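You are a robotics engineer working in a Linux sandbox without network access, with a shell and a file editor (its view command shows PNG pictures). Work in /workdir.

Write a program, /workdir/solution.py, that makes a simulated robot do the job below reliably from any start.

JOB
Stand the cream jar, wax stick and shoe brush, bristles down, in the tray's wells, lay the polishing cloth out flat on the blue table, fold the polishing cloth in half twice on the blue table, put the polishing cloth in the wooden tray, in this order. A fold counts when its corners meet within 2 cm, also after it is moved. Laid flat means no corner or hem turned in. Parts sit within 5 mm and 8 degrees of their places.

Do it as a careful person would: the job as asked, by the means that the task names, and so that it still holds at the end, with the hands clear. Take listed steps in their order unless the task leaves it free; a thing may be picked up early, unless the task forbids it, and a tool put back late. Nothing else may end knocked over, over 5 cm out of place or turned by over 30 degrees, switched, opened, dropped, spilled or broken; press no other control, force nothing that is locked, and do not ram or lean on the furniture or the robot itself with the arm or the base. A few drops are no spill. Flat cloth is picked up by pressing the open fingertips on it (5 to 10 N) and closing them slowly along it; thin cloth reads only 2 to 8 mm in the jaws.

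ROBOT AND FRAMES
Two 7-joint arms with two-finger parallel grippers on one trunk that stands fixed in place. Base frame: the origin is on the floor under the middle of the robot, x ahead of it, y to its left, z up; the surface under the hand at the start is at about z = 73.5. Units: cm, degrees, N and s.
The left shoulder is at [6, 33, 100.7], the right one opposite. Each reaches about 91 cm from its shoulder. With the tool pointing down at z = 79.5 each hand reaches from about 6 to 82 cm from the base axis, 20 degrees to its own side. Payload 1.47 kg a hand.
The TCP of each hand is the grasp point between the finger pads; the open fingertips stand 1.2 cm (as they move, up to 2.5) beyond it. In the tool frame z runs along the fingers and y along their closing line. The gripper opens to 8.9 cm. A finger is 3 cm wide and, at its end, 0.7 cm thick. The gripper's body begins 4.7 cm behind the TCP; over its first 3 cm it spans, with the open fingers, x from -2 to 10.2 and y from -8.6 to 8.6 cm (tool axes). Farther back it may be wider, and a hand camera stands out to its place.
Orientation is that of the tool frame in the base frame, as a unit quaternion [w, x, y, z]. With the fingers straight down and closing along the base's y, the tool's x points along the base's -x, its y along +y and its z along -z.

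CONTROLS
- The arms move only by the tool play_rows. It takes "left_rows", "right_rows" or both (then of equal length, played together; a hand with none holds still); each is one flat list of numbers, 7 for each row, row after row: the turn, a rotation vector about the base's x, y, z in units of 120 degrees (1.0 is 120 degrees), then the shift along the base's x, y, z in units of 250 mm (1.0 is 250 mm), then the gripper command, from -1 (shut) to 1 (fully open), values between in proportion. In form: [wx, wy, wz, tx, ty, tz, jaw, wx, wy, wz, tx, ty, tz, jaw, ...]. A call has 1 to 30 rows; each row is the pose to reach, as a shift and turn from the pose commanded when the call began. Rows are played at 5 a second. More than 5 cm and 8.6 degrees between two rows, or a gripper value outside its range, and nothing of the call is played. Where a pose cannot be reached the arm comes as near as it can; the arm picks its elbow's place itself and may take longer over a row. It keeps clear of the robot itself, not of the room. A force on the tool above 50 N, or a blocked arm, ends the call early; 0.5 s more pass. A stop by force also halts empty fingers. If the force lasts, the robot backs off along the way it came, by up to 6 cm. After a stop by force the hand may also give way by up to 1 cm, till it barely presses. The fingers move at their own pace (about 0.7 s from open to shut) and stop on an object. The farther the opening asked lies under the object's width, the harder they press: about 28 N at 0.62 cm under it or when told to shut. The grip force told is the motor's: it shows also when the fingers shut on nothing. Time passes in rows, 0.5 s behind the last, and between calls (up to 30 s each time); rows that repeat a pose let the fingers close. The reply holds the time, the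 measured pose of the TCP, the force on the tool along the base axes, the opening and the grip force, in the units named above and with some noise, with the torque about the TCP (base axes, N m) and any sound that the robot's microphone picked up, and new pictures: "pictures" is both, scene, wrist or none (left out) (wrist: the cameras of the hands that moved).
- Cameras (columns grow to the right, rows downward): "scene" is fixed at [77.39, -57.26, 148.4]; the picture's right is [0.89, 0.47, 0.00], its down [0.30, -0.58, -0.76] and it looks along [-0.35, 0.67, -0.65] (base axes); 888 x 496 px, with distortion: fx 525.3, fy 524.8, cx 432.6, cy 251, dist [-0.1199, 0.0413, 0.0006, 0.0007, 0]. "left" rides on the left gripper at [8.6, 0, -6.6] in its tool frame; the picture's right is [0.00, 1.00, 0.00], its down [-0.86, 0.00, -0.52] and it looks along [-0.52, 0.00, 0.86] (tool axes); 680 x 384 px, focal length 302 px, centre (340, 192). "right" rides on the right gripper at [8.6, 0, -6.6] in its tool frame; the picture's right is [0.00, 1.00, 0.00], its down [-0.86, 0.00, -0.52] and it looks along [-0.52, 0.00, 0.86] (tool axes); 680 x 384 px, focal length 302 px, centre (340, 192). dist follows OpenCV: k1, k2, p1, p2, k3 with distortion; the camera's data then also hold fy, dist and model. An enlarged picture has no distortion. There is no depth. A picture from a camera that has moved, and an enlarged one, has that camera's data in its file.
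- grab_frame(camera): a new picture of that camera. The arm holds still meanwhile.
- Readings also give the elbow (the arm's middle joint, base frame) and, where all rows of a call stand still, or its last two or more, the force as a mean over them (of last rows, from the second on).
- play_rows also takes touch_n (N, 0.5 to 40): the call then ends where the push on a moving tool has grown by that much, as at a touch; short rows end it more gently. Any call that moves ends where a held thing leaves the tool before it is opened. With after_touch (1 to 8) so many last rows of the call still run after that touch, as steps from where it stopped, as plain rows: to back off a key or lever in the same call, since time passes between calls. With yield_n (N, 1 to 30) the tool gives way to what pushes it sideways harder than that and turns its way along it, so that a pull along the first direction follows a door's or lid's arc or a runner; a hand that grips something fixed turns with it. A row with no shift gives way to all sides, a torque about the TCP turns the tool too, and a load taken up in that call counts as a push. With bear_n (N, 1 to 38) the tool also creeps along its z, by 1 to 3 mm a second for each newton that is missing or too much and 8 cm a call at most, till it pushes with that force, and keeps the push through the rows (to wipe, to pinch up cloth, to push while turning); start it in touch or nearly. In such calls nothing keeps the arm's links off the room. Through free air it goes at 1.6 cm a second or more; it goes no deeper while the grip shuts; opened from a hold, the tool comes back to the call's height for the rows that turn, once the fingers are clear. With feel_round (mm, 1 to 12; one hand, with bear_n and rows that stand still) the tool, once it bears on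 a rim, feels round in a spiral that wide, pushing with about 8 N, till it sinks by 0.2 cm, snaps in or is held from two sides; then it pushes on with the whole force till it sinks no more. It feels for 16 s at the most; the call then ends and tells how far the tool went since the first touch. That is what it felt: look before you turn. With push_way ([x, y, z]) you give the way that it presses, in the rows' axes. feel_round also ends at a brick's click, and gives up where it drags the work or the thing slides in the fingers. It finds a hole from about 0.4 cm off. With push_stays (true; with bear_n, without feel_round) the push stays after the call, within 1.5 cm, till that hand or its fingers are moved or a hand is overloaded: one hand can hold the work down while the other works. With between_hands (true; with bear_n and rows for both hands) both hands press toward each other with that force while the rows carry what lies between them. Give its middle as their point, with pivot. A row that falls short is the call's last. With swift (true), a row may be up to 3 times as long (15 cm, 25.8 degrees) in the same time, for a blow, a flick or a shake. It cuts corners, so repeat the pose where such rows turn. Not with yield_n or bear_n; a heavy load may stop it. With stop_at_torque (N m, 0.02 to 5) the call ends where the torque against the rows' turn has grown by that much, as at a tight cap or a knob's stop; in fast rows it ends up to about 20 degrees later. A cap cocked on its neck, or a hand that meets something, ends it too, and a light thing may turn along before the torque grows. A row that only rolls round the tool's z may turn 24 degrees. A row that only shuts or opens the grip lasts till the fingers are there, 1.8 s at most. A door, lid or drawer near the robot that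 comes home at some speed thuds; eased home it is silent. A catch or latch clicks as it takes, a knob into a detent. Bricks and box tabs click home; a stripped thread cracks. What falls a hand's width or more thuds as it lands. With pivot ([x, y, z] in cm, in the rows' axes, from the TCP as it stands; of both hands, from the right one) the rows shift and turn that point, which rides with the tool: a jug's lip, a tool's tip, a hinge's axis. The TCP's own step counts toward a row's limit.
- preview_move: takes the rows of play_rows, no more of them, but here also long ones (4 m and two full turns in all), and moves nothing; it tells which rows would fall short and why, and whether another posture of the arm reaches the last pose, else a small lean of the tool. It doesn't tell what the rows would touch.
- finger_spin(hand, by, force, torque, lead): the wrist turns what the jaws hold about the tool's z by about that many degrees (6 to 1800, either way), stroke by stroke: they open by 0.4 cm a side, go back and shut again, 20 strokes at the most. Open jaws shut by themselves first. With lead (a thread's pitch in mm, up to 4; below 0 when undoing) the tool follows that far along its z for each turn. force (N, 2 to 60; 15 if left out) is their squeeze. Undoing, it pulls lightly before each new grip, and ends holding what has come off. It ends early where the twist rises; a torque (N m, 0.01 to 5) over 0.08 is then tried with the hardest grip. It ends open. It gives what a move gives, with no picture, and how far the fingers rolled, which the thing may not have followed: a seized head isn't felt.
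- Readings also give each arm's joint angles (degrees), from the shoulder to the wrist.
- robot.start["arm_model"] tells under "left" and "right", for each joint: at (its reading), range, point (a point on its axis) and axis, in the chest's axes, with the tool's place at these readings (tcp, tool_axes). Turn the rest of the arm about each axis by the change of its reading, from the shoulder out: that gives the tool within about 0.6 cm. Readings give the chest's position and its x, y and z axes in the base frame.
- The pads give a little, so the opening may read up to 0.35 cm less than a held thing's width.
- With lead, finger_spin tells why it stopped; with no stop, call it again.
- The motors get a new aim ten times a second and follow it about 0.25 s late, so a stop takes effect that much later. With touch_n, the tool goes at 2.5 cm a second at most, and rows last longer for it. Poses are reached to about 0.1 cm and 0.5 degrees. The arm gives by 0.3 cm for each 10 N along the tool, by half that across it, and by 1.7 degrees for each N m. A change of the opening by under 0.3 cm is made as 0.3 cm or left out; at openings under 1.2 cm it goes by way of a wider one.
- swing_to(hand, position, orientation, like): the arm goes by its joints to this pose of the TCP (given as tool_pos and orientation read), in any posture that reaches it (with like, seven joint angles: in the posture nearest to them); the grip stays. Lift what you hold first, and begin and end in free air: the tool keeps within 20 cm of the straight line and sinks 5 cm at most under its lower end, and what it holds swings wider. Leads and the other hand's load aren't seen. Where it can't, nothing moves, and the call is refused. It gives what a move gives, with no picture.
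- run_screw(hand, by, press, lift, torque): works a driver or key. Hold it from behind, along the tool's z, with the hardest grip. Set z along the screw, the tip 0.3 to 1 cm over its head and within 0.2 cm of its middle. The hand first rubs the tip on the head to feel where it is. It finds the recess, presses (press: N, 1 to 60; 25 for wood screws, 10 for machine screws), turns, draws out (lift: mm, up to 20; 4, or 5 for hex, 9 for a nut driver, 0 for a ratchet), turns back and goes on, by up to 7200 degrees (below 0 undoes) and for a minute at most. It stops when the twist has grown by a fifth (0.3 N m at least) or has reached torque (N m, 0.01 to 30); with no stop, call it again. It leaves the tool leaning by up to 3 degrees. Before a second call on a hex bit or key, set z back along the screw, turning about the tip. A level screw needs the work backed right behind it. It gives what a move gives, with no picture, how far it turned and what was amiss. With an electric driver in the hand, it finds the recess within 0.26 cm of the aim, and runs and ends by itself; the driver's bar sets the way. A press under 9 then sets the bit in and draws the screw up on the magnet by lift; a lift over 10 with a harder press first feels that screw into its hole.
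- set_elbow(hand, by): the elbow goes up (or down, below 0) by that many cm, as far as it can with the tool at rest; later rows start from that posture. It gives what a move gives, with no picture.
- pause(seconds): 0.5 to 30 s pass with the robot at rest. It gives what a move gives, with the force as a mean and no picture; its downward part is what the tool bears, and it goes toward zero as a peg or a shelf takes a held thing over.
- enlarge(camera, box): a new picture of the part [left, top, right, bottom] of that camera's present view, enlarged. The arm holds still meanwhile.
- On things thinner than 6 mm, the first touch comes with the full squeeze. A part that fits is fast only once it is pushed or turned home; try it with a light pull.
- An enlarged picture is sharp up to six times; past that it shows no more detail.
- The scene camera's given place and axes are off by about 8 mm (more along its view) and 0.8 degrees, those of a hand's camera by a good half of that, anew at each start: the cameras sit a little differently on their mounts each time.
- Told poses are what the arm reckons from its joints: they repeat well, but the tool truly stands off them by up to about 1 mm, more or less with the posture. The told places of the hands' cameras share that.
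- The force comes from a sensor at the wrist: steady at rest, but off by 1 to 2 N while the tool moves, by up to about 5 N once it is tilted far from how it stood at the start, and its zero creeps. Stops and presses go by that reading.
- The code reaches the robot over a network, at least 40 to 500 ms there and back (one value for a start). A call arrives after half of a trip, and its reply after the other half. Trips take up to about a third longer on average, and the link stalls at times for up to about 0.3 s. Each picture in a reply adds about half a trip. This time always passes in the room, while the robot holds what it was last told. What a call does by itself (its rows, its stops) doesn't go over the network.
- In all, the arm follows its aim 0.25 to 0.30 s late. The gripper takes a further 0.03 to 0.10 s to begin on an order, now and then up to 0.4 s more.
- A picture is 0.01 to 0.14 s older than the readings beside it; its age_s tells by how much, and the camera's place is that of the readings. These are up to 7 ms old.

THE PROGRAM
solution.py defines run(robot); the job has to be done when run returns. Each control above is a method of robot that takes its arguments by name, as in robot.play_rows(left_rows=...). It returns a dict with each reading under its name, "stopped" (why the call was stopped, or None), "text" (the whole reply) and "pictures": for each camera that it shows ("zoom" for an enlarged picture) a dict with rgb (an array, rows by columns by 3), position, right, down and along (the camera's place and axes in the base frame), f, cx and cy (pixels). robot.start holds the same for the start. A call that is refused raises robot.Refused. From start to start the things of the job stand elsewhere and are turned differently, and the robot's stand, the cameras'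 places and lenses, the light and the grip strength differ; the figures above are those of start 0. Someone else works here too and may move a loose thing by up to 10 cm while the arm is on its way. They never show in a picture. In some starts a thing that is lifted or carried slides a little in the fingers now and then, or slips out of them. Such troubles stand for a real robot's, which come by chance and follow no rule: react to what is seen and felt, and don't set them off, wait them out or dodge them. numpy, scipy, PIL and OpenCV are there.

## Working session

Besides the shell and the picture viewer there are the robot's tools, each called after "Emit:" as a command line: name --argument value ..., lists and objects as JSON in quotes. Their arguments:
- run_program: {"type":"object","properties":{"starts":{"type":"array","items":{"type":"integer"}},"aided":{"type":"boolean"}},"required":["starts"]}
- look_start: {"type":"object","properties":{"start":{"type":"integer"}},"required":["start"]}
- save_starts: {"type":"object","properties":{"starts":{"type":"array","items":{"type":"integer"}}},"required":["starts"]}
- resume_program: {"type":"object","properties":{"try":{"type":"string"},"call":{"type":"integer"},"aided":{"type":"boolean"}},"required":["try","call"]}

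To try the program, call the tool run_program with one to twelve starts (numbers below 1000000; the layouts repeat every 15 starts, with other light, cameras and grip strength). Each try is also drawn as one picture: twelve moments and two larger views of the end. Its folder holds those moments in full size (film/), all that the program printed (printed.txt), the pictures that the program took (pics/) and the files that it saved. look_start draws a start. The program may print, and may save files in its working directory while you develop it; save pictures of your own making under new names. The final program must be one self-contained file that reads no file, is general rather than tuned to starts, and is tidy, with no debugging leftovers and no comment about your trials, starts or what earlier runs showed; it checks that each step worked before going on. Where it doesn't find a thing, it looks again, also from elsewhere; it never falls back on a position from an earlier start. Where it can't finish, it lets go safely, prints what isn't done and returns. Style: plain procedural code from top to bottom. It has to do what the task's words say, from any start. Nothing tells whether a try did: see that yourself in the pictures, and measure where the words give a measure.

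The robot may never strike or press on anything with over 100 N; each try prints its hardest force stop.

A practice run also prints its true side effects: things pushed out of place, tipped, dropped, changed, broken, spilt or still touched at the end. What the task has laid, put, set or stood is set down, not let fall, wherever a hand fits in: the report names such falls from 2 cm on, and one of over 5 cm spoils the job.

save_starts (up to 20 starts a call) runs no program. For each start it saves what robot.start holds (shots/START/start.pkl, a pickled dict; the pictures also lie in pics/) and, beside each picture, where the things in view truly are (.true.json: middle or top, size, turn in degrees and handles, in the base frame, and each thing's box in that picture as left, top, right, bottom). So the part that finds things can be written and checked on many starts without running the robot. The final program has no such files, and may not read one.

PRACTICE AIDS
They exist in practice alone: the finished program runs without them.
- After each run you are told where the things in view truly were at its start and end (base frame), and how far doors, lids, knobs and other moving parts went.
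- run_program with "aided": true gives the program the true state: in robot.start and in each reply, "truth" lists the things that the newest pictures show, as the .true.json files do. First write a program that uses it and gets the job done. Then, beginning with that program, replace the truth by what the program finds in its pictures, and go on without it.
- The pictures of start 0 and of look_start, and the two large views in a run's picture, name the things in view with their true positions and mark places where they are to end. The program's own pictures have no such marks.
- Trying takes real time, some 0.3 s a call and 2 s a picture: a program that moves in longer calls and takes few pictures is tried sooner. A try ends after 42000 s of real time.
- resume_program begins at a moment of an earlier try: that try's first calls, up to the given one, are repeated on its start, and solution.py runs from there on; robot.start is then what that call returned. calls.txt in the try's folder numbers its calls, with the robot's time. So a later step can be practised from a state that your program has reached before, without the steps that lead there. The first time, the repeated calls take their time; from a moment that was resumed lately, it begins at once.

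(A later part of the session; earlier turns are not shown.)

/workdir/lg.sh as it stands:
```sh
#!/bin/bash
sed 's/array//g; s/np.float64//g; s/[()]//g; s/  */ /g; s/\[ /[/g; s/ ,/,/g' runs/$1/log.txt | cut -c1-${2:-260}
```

View /workdir/tmp/a.png

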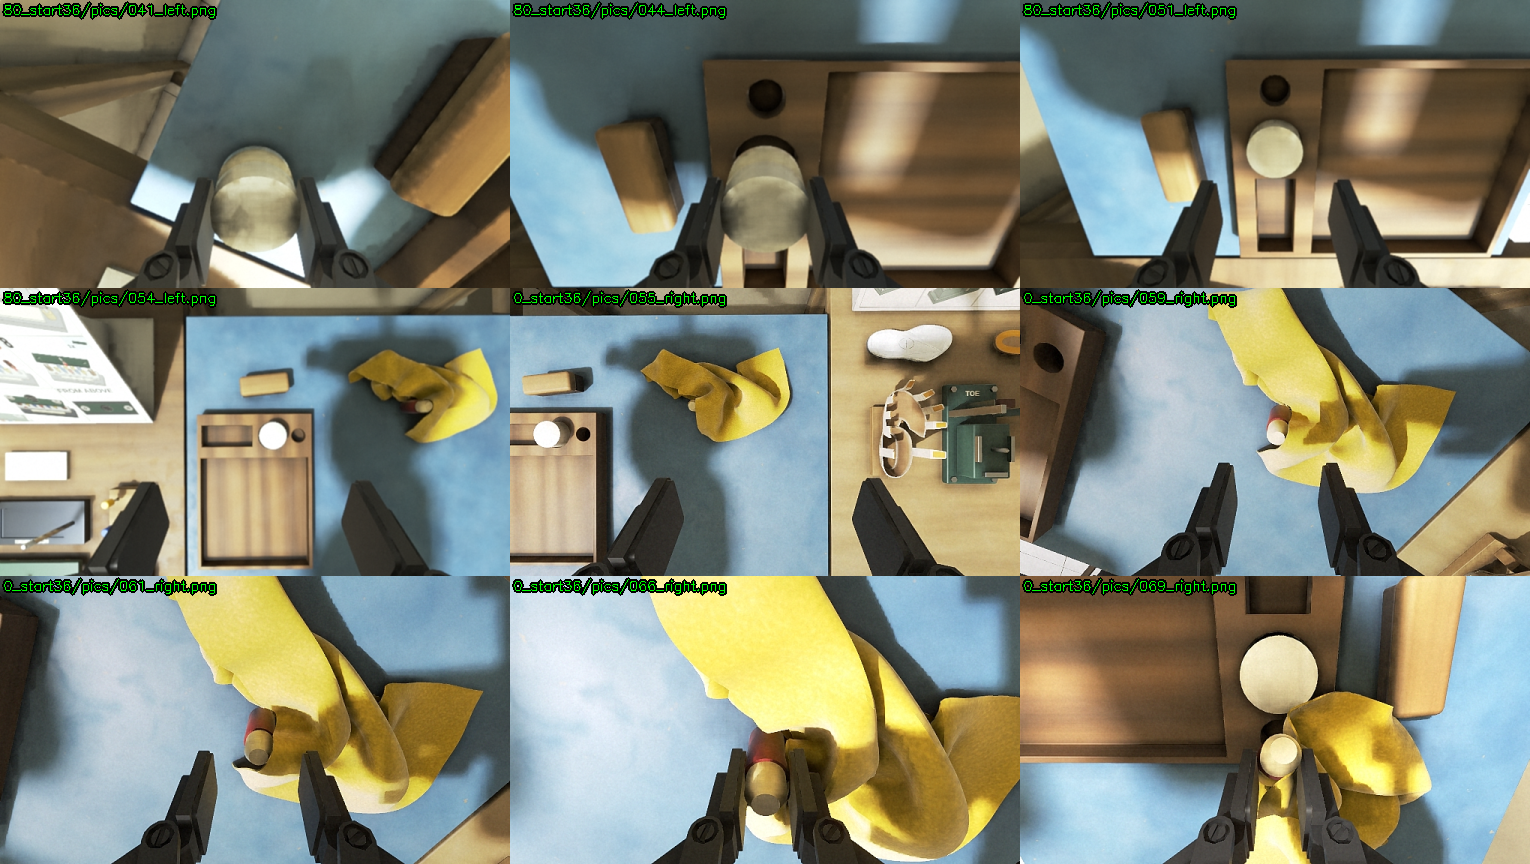

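```bash
cd /workdir && ./lg.sh 080_start33 250 | awk -F'#' '{split($2,a,"]"); if (a[1]>=228 && a[1]<=246) print}' | cut -c1-250 | head -24; echo; for r in runs/080_*; do echo "$(basename $r) unwind $(grep -c 'unwind [lr][ei][fg][th]' $r/log.txt) refused $(grep -c 'unwind refused' $r/log.txt) reach $(grep -c 'out of reach' $r/log.txt) prev $(grep -c '\] preview' $r/log.txt)"; done; cat runs/080_*/log.txt | grep '!!' | cut -d']' -f2- | sed 's/[0-9.-]\+/N/g' | cut -c1-150 | sort | uniq -c | sort -rn | head -20
```

```text
[500/2234 #232] LOOK [[67.8, -34.9, 73.7], [38.9, -35.1, 73.8], [38.8, -6.0, 73.7], [68.3, -5.8, 73.6]], 0.99, 74.4
[500/2234 #232] flat? 1.0 862.25 [29.68 29.35 29.33 29.4 ] 0.46 0.48 [0.31 0.2 0.53 0.47]
[500/2234 #232] flat? 0.0 862.25 [29.68 29.35 29.33 29.4 ] 0.46 0.48 [0.31 0.2 0.53 0.47]
[503/2238 #234] bare 0.0
[511/2256 #237] touched [0.03, -0.01, 0.24], 0.4 [0.03, 0., 0.24], 1.2
[516/2293 #239] closed 0.25, 21.8, 4.8 0.25, 22.3, 6.7
[518/2306 #240] lifted 'left', 0.25, 21.2 'right', 0.25, 22.6
[522/2343 #241] snap carried [[60.8, -39.1, 77.2], [34.6, -26.0, 77.2], [34.8, -25.9, 77.3], [60.8, -38.9, 77.5]], 0.08, 91.9 [36.61, -26.83, 92.94], 0.25 [59.29, -37.43, 92.97], 0.25
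[522/2343 #241] 'DIST', [29.3, 0.2, 29.1, 0.4, 29.2, 29.2]
[527/2386 #242] !! right hand out of reach, approached as far as the arm can: row 19 row 19: joint 1 at its end 1 is at the shoulder; short by 0.9 cm and 1.0 degrees
[528/2394 #243] !! right hand out of reach, approached as far as the arm can: row 1 row 1: joint 1 at its end 1 is at the shoulder; short by 1.4 cm and 2.0 degrees
[529/2402 #244] !! right hand out of reach, approached as far as the arm can: row 1 row 1: joint 1 at its end 1 is at the shoulder; short by 1.1 cm and 1.0 degrees
[530/2409 #245] !! right hand out of reach, approached as far as the arm can: row 1 row 1: joint 1 at its end 1 is at the shoulder; short by 0.9 cm and 1.0 degrees
[530/2409 #245] put down 'left', 'right' ['left', 'right']

080_start30 unwind 16 refused 0 reach 1 prev 6
080_start31 unwind 21 refused 0 reach 5 prev 0
080_start32 unwind 10 refused 0 reach 15 prev 5
080_start33 unwind 8 refused 5 reach 73 prev 0
080_start34 unwind 12 refused 0 reach 8 prev 0
080_start35 unwind 25 refused 0 reach 0 prev 3
080_start36 unwind 1 refused 0 reach 0 prev 0
080_start37 unwind 15 refused 0 reach 2 prev 5
080_start41 unwind 5 refused 0 reach 1 prev 6
080_start42 unwind 21 refused 0 reach 0 prev 1
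080_start43 unwind 11 refused 0 reach 0 prev 1
080_start44 unwind 16 refused 0 reach 5 prev 0
    583     !! hardest press of base, trunk or arm so far: N N
     44     !! left hand out of reach, approached as far as the arm can: row N (row N: the arm would meet the other arm; short by N cm and N degrees)
     38     !! right hand out of reach, approached as far as the arm can: row N (row N: joint N at its end (N is at the shoulder); short by N cm and N degrees
     18     !! right hand out of reach, approached as far as the arm can: row N (row N: the arm would meet the other arm; short by N cm and N degrees)
      8     !! left hand out of reach, approached as far as the arm can: row N (row N: joint N at its end (N is at the shoulder); short by N cm and N degrees)
      4     !! stopped in row N (left hand): the held thing left the tool; the commanded pose is now the measured one
      3     !! stopped in row N (right hand): the held thing left the tool; the commanded pose is now the measured one
      3     !! stopped in row N (left hand): the arm was blocked (arm near the other arm); the commanded pose is now the measured one
      2     !! the right wrist leant on something, up to N N
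      2     !! left hand out of reach, approached as far as the arm can: row N (row N: the arm is stretched; short by N cm and N degrees)
      1     !! the right forearm leant on something, up to N N
      1     !! the left wrist leant on something, up to N N
      1     !! stopped in row N (left hand): the arm was blocked (hand on the other arm); the commanded pose is now the measured one
```

```bash
cd /workdir && grep -H -E "leant|blocked|left the tool" runs/080_*/log.txt | cut -c6-170; grep -h "hardest press" runs/080_*/log.txt | cut -d']' -f2 | sort | uniq -c; grep -H "out of reach" runs/080_*/log.txt | sed 's/out of reach, approached as far as the arm can//; s/(1 is at the shoulder)//; s/.log.txt//' | awk -F'#' '{split($2,a,"]"); if (a[1]-p>3 || a[1]<p) print; p=a[1]}' | cut -c10-170; ./lg.sh 080_start33 | grep unwind | cut -c1-100; ./lg.sh 080_start30 | grep unwind | cut -c1-100
```

```text
080_start30/log.txt:[519/2553 #242]    !! stopped in row 4 (right hand): the held thing left the tool; the commanded pose is now the measured one
080_start30/log.txt:[608/2833 #289]    !! stopped in row 17 (left hand): the held thing left the tool; the commanded pose is now the measured one
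080_start32/log.txt:[143/147 #68]    !! stopped in row 5 (left hand): the held thing left the tool; the commanded pose is now the measured one
080_start32/log.txt:[615/3305 #258]    !! the right wrist leant on something, up to 25 N
080_start32/log.txt:[617/3320 #259]    !! the left wrist leant on something, up to 51 N
080_start32/log.txt:[617/3320 #259]    !! stopped in row 3 (left hand): the arm was blocked (hand on the other arm); the commanded pose is now the measured one
080_start32/log.txt:[622/3361 #261]    !! the right wrist leant on something, up to 4 N
080_start33/log.txt:[561/2565 #268]    !! stopped in row 2 (left hand): the arm was blocked (arm near the other arm); the commanded pose is now the measured one
080_start33/log.txt:[1296/7158 #602]    !! the right forearm leant on something, up to 4 N
080_start33/log.txt:[1301/7165 #608]    !! stopped in row 2 (left hand): the arm was blocked (arm near the other arm); the commanded pose is now the measured one
080_start34/log.txt:[413/1769 #195]    !! stopped in row 4 (right hand): the held thing left the tool; the commanded pose is now the measured one
080_start37/log.txt:[294/1283 #144]    !! stopped in row 7 (left hand): the arm was blocked (arm near the other arm); the commanded pose is now the measured one
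080_start42/log.txt:[409/1808 #191]    !! stopped in row 17 (left hand): the held thing left the tool; the commanded pose is now the measured one
080_start42/log.txt:[1091/5369 #502]    !! stopped in row 4 (right hand): the held thing left the tool; the commanded pose is now the measured one
080_start44/log.txt:[148/152 #72]    !! stopped in row 3 (left hand): the held thing left the tool; the commanded pose is now the measured one
    583     !! hardest press of base, trunk or arm so far: 51 N
start30:[1395/7148 #657]    !! left hand : row 3 (row 3: the arm would meet the other arm; short by 1.3 cm and 4.0 degrees)
start31:[41/27 #17]    !! right hand : row 9 (row 9: joint 1 at its end ; short by 1.1 cm and 7.0 degrees)
start32:[269/705 #118]    !! left hand : row 5 (row 5: the arm would meet the other arm; short by 1.9 cm and 0.0 degrees)
start32:[615/3305 #258]    !! left hand : row 3 (row 3: the arm would meet the other arm; short by 0.9 cm and 0.0 degrees)
start32:[650/3479 #271]    !! left hand : row 10 (row 10: the arm would meet the other arm; short by 2.0 cm and 6.0 degrees)
start32:[680/3635 #283]    !! left hand : row 1 (row 1: the arm would meet the other arm; short by 1.0 cm and 0.0 degrees)
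start33:[72/98 #32]    !! right hand : row 9 (row 9: joint 1 at its end ; short by 0.3 cm and 1.0 degrees)
start33:[527/2386 #242]    !! right hand : row 19 (row 19: joint 1 at its end ; short by 0.9 cm and 1.0 degrees)
start33:[1270/7015 #582]    !! right hand : row 19 (row 19: joint 1 at its end ; short by 1.3 cm and 1.0 degrees)
start33:[1448/8071 #673]    !! left hand : row 8 (row 8: the arm is stretched; short by 0.5 cm and 0.0 degrees)
start33:[2064/11149 #952]    !! left hand : row 1 (row 1: the arm is stretched; short by 0.8 cm and 0.0 degrees)
start33:[2206/11762 #1017]    !! right hand : row 18 (row 18: joint 1 at its end ; short by 0.3 cm and 0.0 degrees)
start34:[523/2431 #250]    !! left hand : row 12 (row 12: joint 1 at its end ; short by 0.7 cm and 0.0 degrees)
start34:[584/2791 #272]    !! left hand : row 2 (row 2: joint 1 at its end ; short by 1.9 cm and 0.0 degrees)
start37:[1537/7697 #716]    !! left hand : row 2 (row 2: the arm would meet the other arm; short by 1.1 cm and 0.0 degrees)
start41:[1210/7695 #516]    !! left hand : row 5 (row 5: the arm would meet the other arm; short by 2.0 cm and 0.0 degrees)
start44:[44/27 #17]    !! right hand : row 8 (row 8: joint 1 at its end ; short by 0.7 cm and 4.0 degrees)
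[90/118 #41] unwind right [116.9, -59.3, -57.9, 126.5, -76.5, 85.1, 73.9] [48.4, -10.8, -30.5, 123.8
[556/2558 #265] unwind left [-6.0, 63.1, 101.1, 88.2, -75.8, 84.1, 70.7] [5.4, -9.5, 10.2, 124.4, -1
[559/2560 #265] unwind right [156.1, -81.3, -80.6, 76.3, -96.5, 121.5, 69.8] [48.4, -10.8, -30.5, 12
[559/2561 #265] unwind refused
[561/2565 #268] unwind right [156.0, -81.2, -80.7, 76.3, -96.4, 121.4, 69.8] [48.4, -10.8, -30.5, 12
[561/2566 #268] unwind refused
[702/3668 #325] unwind left [60.5, 6.9, -9.6, 105.9, -29.5, 50.8, 67.0] [5.4, -9.5, 10.2, 124.4, -11
[1300/7161 #605] unwind right [153.2, -77.3, -84.2, 78.4, -90.3, 118.6, 70.1] [48.4, -10.8, -30.5, 1
[1300/7161 #605] unwind refused
[1301/7165 #608] unwind right [153.2, -77.3, -84.2, 78.4, -90.3, 118.6, 70.1] [48.4, -10.8, -30.5, 1
[1301/7166 #608] unwind refused
[2235/11910 #1040] unwind right [155.7, -79.9, -82.2, 76.0, -94.4, 120.4, 69.9] [48.4, -10.8, -30.5,
[2235/11910 #1040] unwind refused
[45/30 #19] unwind right [98.0, -33.2, -68.2, 120.4, -56.8, 54.3, 53.1] [27.9, -9.3, -11.0, 124.0, -
[148/156 #76] unwind left [-71.6, -22.8, 99.1, 109.9, 9.5, 39.8, 27.9] [-7.8, -10.1, 22.9, 124.3, -7
[493/2417 #232] unwind left [108.1, -15.6, -59.6, 121.6, -47.1, 52.7, 72.2] [-7.8, -10.1, 22.9, 124.
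[620/2915 #296] unwind left [-88.7, 11.1, 134.6, 122.6, -40.7, 48.7, 68.0] [-7.8, -10.1, 22.9, 124.3
[623/2917 #296] unwind right [-95.2, 56.1, 129.1, 139.9, -67.7, 68.1, 61.4] [27.9, -9.3, -11.0, 124.
[706/3262 #336] unwind left [-89.9, 10.6, 135.6, 122.1, -39.3, 49.2, 66.7] [-7.8, -10.1, 22.9, 124.3
[708/3264 #336] unwind right [-105.5, 46.9, 133.3, 141.0, -59.9, 58.1, 57.3] [27.9, -9.3, -11.0, 124
[805/3735 #382] unwind left [-94.5, 10.0, 139.7, 122.4, -38.3, 48.1, 66.2] [-7.8, -10.1, 22.9, 124.3
[807/3738 #382] unwind right [-107.4, 45.8, 134.0, 141.1, -57.9, 56.4, 55.7] [27.9, -9.3, -11.0, 124
[1418/7311 #666] unwind right [-46.3, -50.6, 51.1, 141.8, 49.3, 49.6, -21.9] [27.9, -9.3, -11.0, 124
[1557/7817 #728] unwind left [88.4, -10.4, -42.7, 122.3, -39.7, 49.0, 66.9] [-7.8, -10.1, 22.9, 124.
[1560/7819 #728] unwind right [-107.9, 45.3, 134.4, 141.0, -57.2, 56.1, 55.1] [27.9, -9.3, -11.0, 12
[2151/10403 #998] unwind right [-31.8, -40.8, 42.0, 143.8, 33.4, 40.6, -10.7] [27.9, -9.3, -11.0, 12
[2270/10756 #1046] unwind left [-70.3, 16.4, 119.0, 121.3, -47.2, 53.4, 71.9] [-7.8, -10.1, 22.9, 12
[2325/10910 #1073] unwind left [87.2, -9.9, -41.7, 122.0, -38.5, 49.0, 66.7] [-7.8, -10.1, 22.9, 124
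[2328/10911 #1073] unwind right [-106.3, 46.2, 133.6, 140.7, -58.3, 57.5, 56.1] [27.9, -9.3, -11.0, 
```

```bash
cd /workdir && cat > seg.sh <<'EOF'
./lg.sh $1 ${4:-200} | awk -F'#' -v lo=$2 -v hi=$3 '{split($2,a,"]"); if (a[1]>=lo && a[1]<=hi) print}' | grep -v "hardest press" | sed 's/out of reach, approached as far as the arm can//; s/^\[[0-9/]* //'
EOF
chmod +x seg.sh; ./seg.sh 080_start32 108 122; ./seg.sh 080_start32 246 262 | grep -v "touched\|closed\|lifted"; ./seg.sh 080_start37 137 146 | grep -v "touched\|closed\|lifted";  ./seg.sh 080_start30 648 657 | grep -v "touched\|closed\|lifted"; sed -n 300,303p runs/080_start32/calls.txt | cut -c1-200
```

```text
#109] LOOK [[57.5, -10.2, 74.0], [45.7, -5.6, 74.6], [53.6, -12.2, 73.6], [66.4, -22.2, 77.2]], 0.55, 77.2
#109] choices 4.3, [[63., -6.], 17, [49., -6.], -72], 38.0
#111] bare 0.0
#114] touched [0.02, -0.04, 0.28], 0.6 [0.01, 0., 0.22], 1.7
#116] closed 0.6, 4.5, 6.4 0.24, 27.6, 5.7
#117] lifted 'left', 0.36, 28.0 'right', 0.24, 27.9
#117] LAY 38.0, 0.0, 33.0 ['left', 'right']
#118] !! left hand : row 5 row 5: the arm would meet the other arm; short by 1.9 cm and 0.0 degrees
#119] !! right hand : row 3 row 3: the arm would meet the other arm; short by 2.0 cm and 6.0 degrees
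#120] !! right hand : row 2 row 2: the arm would meet the other arm; short by 2.2 cm and 7.0 degrees
#121] !! right hand : row 1 row 1: the arm would meet the other arm; short by 1.3 cm and 4.0 degrees
#122] !! right hand : row 1 row 1: the arm would meet the other arm; short by 0.4 cm and 1.0 degrees
#122] put down ['left', 'right'] ['left', 'right']
#249] LOOK [[66.0, -0.3, 73.6], [47.2, -2.5, 73.6], [51.6, -27.2, 74.1], [63.6, -15.6, 76.1]], 0.52, 77.2
#249] choices 6.8, [[51., -5.], 67, [67., -3.], 90], 10.0
#251] bare 0.0
#257] LAY 10.0, 0.0, 33.0 ['left', 'right']
#258] !! left hand : row 3 row 3: the arm would meet the other arm; short by 0.9 cm and 0.0 degrees
#258] !! the right wrist leant on something, up to 25 N
#259] !! the left wrist leant on something, up to 51 N
#259] !! stopped in row 3 left hand: the arm was blocked hand on the other arm; the commanded pose is now the measured one
#259] put down ['left', 'right'] ['left', 'right']
#261] !! the right wrist leant on something, up to 4 N
#138] LOOK [[43.3, -2.4, 73.8], [63.3, 1.2, 74.3], [67.2, -17.9, 75.3], [48.8, -12.6, 73.6]], 0.57, 76.5
#138] choices 6.8, [[45., -5.], 9, [65., -2.], 7], 10.0
#138] preview left hand would fall short: row 5, 6 row 5: the arm would meet the other arm; short by 1.5 cm and 0.0 degrees; another posture of the arm reaches the
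#138] preview left hand would fall short: row 5 row 5: the arm would meet the other arm; short by 1.5 cm and 0.0 degrees; another posture of the arm reaches the la
#140] bare 0.0
#144] !! stopped in row 7 left hand: the arm was blocked arm near the other arm; the commanded pose is now the measured one
#146] LAY 38.0, 0.0, 33.0 ['left', 'right']
#649] bare 0.0
#655] LAY 10.0, 0.0, 33.0 ['left', 'right']
#657] !! left hand : row 3 row 3: the arm would meet the other arm; short by 1.3 cm and 4.0 degrees
300 683.7 s play_rows
301 685.5 s play_rows
302 689.2 s play_rows
303 691.7 s play_rows
```

```bash
cd /workdir && wc -l src/*.py && cat src/a_core.py
```

```text
  319 src/a_core.py
  458 src/b_vision.py
  373 src/c_items.py
  102 src/d_cloth.py
  332 src/e_spread.py
  283 src/f_fold.py
   77 src/y_main.py
 1944 total
"""Stand the jar, wax stick and brush in the tray; spread, fold and stow the cloth.

Lengths are in cm and angles in degrees, in the robot's base frame.  A hand pose is
(position, heading of the tool's x axis, lean), where the lean is a horizontal vector
that tells which way and by how many degrees the fingers point off the vertical.
"""
import re
from itertools import islice, product

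import cv2
import numpy as np
from scipy import ndimage
from scipy.optimize import least_squares
from scipy.spatial.distance import cdist
from scipy.spatial.transform import Rotation
import time, pickle  #DBG
np.set_printoptions(precision=2, suppress=True, linewidth=200)  #DBG

HANDS = ("left", "right")
OTHER = {"left": "right", "right": "left"}
SIDE = {"left": 1.0, "right": -1.0}
SHOULDER = {"left": np.array([6.0, 33.0, 100.7]), "right": np.array([6.0, -33.0, 100.7])}
ARM_LENGTH, WRIST_BACK, WRIST_ASIDE = 64.9, 24.7, 7.6
FULL_OPEN, PINCH_WIDTH = 8.89, 4.0
CAMERA_IN_TOOL = np.array([8.6, 0.0, -6.6])
CAMERA_PITCH = 31.0
UP = np.array([0.0, 0.0, 1.0])

TRAY_SIZE, TRAY_HEIGHT, TRAY_FLOOR = (27.0, 20.0), 2.6, 0.6
BAY_MIDDLE, BAY_SIZE = np.array([-3.5, 0.0]), 18.8
WELLS = {"cream jar": np.array([9.75, -3.05]), "wax stick": np.array([9.75, -7.8]),
         "shoe brush": np.array([9.75, 4.75])}
CLOTH_SIZE = 30.0

S = {}
LOG = [None]  #DBG
def note(*a):  #DBG
    if LOG[0] is None: LOG[0] = open('log.txt', 'w'); LOG.append(time.time())  #DBG
    print('[%.0f/%.0f #%d]' % (S.get('now', {}).get('t', 0), time.time() - LOG[1], S.get('calls', 0)), *[round(float(x), 2) if isinstance(x, (float, np.floating)) else x for x in a], file=LOG[0], flush=True)  #DBG
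def tr(name, key=None):  #DBG
    for t in S.get('truth', []):  #DBG
        if t['name'] == name and (key is None or key in t): return t if key is None else t[key]  #DBG


# ---------------------------------------------------------------- geometry

def unit(v):
    v = np.asarray(v, float)
    return v / np.maximum(np.linalg.norm(v, axis=-1, keepdims=True), 1e-9)


def length(v):
    return np.linalg.norm(v, axis=-1)


def way(angle):
    return np.array([np.cos(np.radians(angle)), np.sin(np.radians(angle))])


def angle_of(v):
    return float(np.degrees(np.arctan2(v[1], v[0])))


def nearest_turn(angle, to, period=360.0):
    return angle + period * round((to - angle) / period)


def at_height(xy, height):
    """The point at this height over the table."""
    return np.array([xy[0], xy[1], S["z"] + height])


def about(axis, angle):
    return Rotation.from_rotvec(np.radians(angle) * np.asarray(axis, float)).as_matrix()


def rectangle(middle, size):
    return np.asarray(middle) + np.array([[-1, -1], [1, -1], [1, 1], [-1, 1]]) * np.asarray(size) / 2


def circle(middle, radius, count=24):
    return np.asarray(middle) + radius * way(np.arange(count) * 360 / count).T


def lathe(*rings):
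    return np.vstack([np.c_[circle((0, 0), radius, 20), np.full(20, z)] for radius, z in rings])


def tool_axes(heading, lean):
    leaning = Rotation.from_rotvec(np.radians([lean[1], -lean[0], 0.0])).as_matrix()
    return leaning @ about(UP, heading) @ np.diag([1.0, -1.0, -1.0])


def heading_and_lean(axes, near):
    z = axes[:, 2]
    lean = unit(z[:2]) * np.degrees(np.arctan2(length(z[:2]), -z[2]))
    x = Rotation.from_rotvec(np.radians([-lean[1], lean[0], 0.0])).apply(axes[:, 0])
    return nearest_turn(angle_of(x), near), lean


def pose(position, heading, lean=(0.0, 0.0)):
    return np.array(position, float), float(heading), np.array(lean, float)


def shifted(hand_pose, by):
    return pose(hand_pose[0] + by, hand_pose[1], hand_pose[2])


def tip_length(opening):
    """How far the fingertips stand beyond the TCP."""
    return float(np.interp(opening, [0, 1.5, 3, 5, 7, 8.9], [2.45, 2.5, 2.47, 2.3, 1.87, 1.25]))


def outward(hand, point):
    return angle_of(np.asarray(point)[:2] - SHOULDER[hand][:2])


def spare_reach(hand, hand_pose):
    """How much arm length is left at this pose; below zero it is out of reach."""
    position, heading, lean = hand_pose
    if abs(heading - outward(hand, position)) > 158:
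        return -99.0
    z = tool_axes(heading, lean)[:, 2]
    arm = position - WRIST_BACK * z - SHOULDER[hand]
    along = arm @ z
    return ARM_LENGTH - np.hypot(along, length(arm - along * z) - WRIST_ASIDE)


def reaching(hand, position, heading, lean=(0.0, 0.0), spare=1.0):
    """This pose, with the fingers leaning outward as far as is needed to reach it."""
    for extra in range(0, 60, 2):
        candidate = pose(position, heading, np.array(lean) + extra * way(outward(hand, position)))
        if spare_reach(hand, candidate) >= spare:
            break
    return candidate


# ---------------------------------------------------------------- room for the hand

def finger_points(width):
    tip = tip_length(width)
    return np.array([[x, side * (width / 2 + y), tip - back] for side in (-1, 1) for x in (-1.5, 0, 1.5)
                     for back, thick in ((0, 0.7), (1.5, 1.1), (3, 1.5), (5, 2.2)) for y in (0, thick)])


def body_points(width):
    knuckles = [[x, y * (width / 2 + 4.2), -4.7] for x in (-2, 2) for y in (-1, -0.6, 0, 0.6, 1)]
    camera = [[x, y, z] for x in (6, 8, 10.2) for y in (-4.7, -2.3, 0, 2.3, 4.7) for z in (-4.7, -8)]
    return np.vstack([knuckles, camera, lathe((5.6, -8.0), (5.6, -15.0), (5.6, -25.0))[::2]])


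def in_base(points, hand_pose):
    return hand_pose[0] + points @ tool_axes(*hand_pose[1:]).T


def hand_points(hand_pose, width=PINCH_WIDTH):
    return in_base(np.vstack([finger_points(width), body_points(width)]), hand_pose)


def intrusions(points):
    """How deep each point is in the space kept for things behind, left of and right of the table."""
    x, y, height = points[:, 0], points[:, 1], points[:, 2] - S["z"]
    (_, right), (far, left) = S["table"]
    return np.array([np.minimum(x - far, 2.0 * (height - 18.5)),
                     np.minimum(y - left - 5.5, 8.0 + 1.5 * np.maximum(x - far + 26.0, 0.0) - height),
                     np.minimum(right - 4.0 - y, 14.0 - height)])


def kept_clear(hand_pose, width):
    """This pose, pushed back toward the table as far as the hand intrudes on the surroundings."""
    if S["table"] is None:
        return hand_pose
    behind, left, right = np.maximum(intrusions(in_base(body_points(width), hand_pose)).max(1), 0.0)
    return shifted(hand_pose, [-behind, right - left, 0.0])


# ---------------------------------------------------------------- motion

def tcp(hand):
    return np.array(S["now"][hand + "_tool_pos"], float)


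def axes_now(hand):
    w, x, y, z = S["now"][hand + "_orientation"]
    return Rotation.from_quat([x, y, z, w]).as_matrix()


def pose_now(hand):
    roll = SIDE[hand] * S["now"][hand + "_joint angles"][6]
    return pose(tcp(hand), *heading_and_lean(axes_now(hand), outward(hand, tcp(hand)) + roll))


def opening(hand):
    return float(S["now"][hand + "_grip_width"])


def force(hand):
    return np.array(S["now"][hand + "_ft_force"], float)


def jaw_command(width):
    return float(np.clip(2 * width / FULL_OPEN - 1, -1, 1))


def play(rows, **options):
    """Play rows for one or both hands; tells whether the call was stopped early."""
    flat = {hand + "_rows": [float(v) for row in own for v in row] for hand, own in rows.items()}
    S["now"] = S["robot"].play_rows(pictures="none", **flat, **options)
    S['calls'] = S.get('calls', 0) + 1; S['truth'] = S['now'].get('truth', [])  #DBG
    for l in S['now']['text'].split('\n'):  #DBG
        if not l.startswith(('t:', 'left_', 'right_', 'chest')) and 'joints allow' not in l and 'as much as was asked' not in l and 'stops so far' not in l: note('   !!', l[:230])  #DBG
    return bool(S["now"]["stopped"])


def spaced(paths, step):
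    """The hands' paths with poses put in between, in step with each other and near enough to be rows."""
    track = {hand: [pose_now(hand)] for hand in paths}
    for leg in zip(*paths.values()):
        starts = [own[-1] for own in track.values()]
        count = max(max(length(b[0] - a[0]) / step, np.hypot(b[1] - a[1], length(b[2] - a[2])) / 7.8)
                    for a, b in zip(starts, leg))
        count = max(1, int(np.ceil(count - 1e-6)))
        for own, a, b in zip(track.values(), starts, leg):
            own += [tuple(u + (v - u) * (i + 1) / count for u, v in zip(a, b)) for i in range(count)]
    return track


def rows_to(hand, poses, widths=None):
    """The rows that take this hand from where it is through these poses and openings."""
    origin, back = tcp(hand), axes_now(hand).T
    widths = [S["width"][hand]] * len(poses) if widths is None else widths
    return [[*Rotation.from_matrix(tool_axes(heading, lean) @ back).as_rotvec(degrees=True) / 120,
             *(position - origin) / 25, jaw_command(width)] for (position, heading, lean), width in zip(poses, widths)]


def reachable(paths):
    """Whether the arms can follow these paths together."""
    rows = {hand + "_rows": np.ravel(rows_to(hand, poses)).tolist() for hand, poses in paths.items()}
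    try:
        text = S["robot"].preview_move(**rows)["text"]
    except S["robot"].Refused:
        note('preview refused')  #DBG
        return False
    if "fall short" in text: note('preview', text[:150].replace('\n', ' '))  #DBG
    return "fall short" not in text


def move(paths, step=4.0, widths=None, settle=1, **options):
    """Take each hand through its list of poses, in step; tells whether it was stopped."""
    S["width"].update(widths or {})
    ahead = {hand: [kept_clear(own, S["width"][hand]) for own in poses[1:] + poses[-1:] * settle]
             for hand, poses in spaced(paths, step).items()}
    shortfalls = 0
    while all(ahead.values()):
        track = spaced(ahead, min(step + 0.5, 4.9))
        if play({hand: rows_to(hand, poses[1:31]) for hand, poses in track.items()}, **options):
            return True
        short = re.search(r"out of reach.*?row (\d+)", S["now"]["text"])
        shortfalls += short is not None
        if shortfalls > 3:
            return True
        ahead = {hand: poses[31 if short is None else int(short[1]) + 1:] for hand, poses in track.items()}
    return False


def unwind(hand):
    """Bring the arm back to its first posture if its shoulder has wound far from it; the tool stays."""
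    if np.abs(np.subtract(S["now"][hand + "_joint angles"], S["posture"][hand]))[[0, 2]].max() > 55:
        note('unwind', hand, S["now"][hand + "_joint angles"], S["posture"][hand])  #DBG
        try:
            S["now"] = S["robot"].swing_to(hand=hand, position=tcp(hand).tolist(), like=S["posture"][hand],
                                           orientation=S["now"][hand + "_orientation"])
        except S["robot"].Refused:
            note('unwind refused')  #DBG
            pass


def go(hand, *poses, width=None, **options):
    return move({hand: list(poses)}, widths=None if width is None else {hand: width}, **options)


def set_jaws(widths, rows=1, wait=2, **options):
    """Open or shut the fingers over so many rows, with the hands at rest."""
    ramp = {hand: np.linspace(opening(hand), width, rows + 1)[1:] for hand, width in widths.items()}
    S["width"].update(widths)
    return play({hand: [[0] * 6 + [jaw_command(w)] for w in [*own, *[own[-1]] * wait]]
                 for hand, own in ramp.items()}, **options)


def touch_down(hand, depth, push=3.0, step=0.3):
    """Lower the hand by at most this depth; tells whether it met something."""
    return go(hand, shifted(pose_now(hand), -depth * UP), step=step, settle=0, touch_n=push)


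def parked(hand):
    return pose([36.0, SIDE[hand] * 47.0 - 5.0, S["z"] + 32.0], SIDE[hand] * 10.0)


def raised(hand, height):
    """The present pose, lifted to at least this height over the table."""
    position, heading, lean = pose_now(hand)
    return reaching(hand, at_height(position, max(height, position[2] - S["z"])), heading, lean, spare=0.3)


def park(*hands):
    hands = [hand for hand in hands if length(tcp(hand) - parked(hand)[0]) > 2]
    if hands:
        move({hand: [raised(hand, 18.0), parked(hand)] for hand in hands}, step=4.8, settle=0)


def approach(hand, target, height):
    """A path to this pose that keeps at this height over the table on its way."""
    over = reaching(hand, at_height(target[0], max(height, target[0][2] - S["z"])), *target[1:], spare=0.3)
    return [raised(hand, height), over, target]


def travel(targets, widths=None, height=14.0):
    """Bring empty hands to these poses, keeping above the things on the table."""
    return move({hand: approach(hand, target, height) for hand, target in targets.items()}, step=4.8, widths=widths)
```

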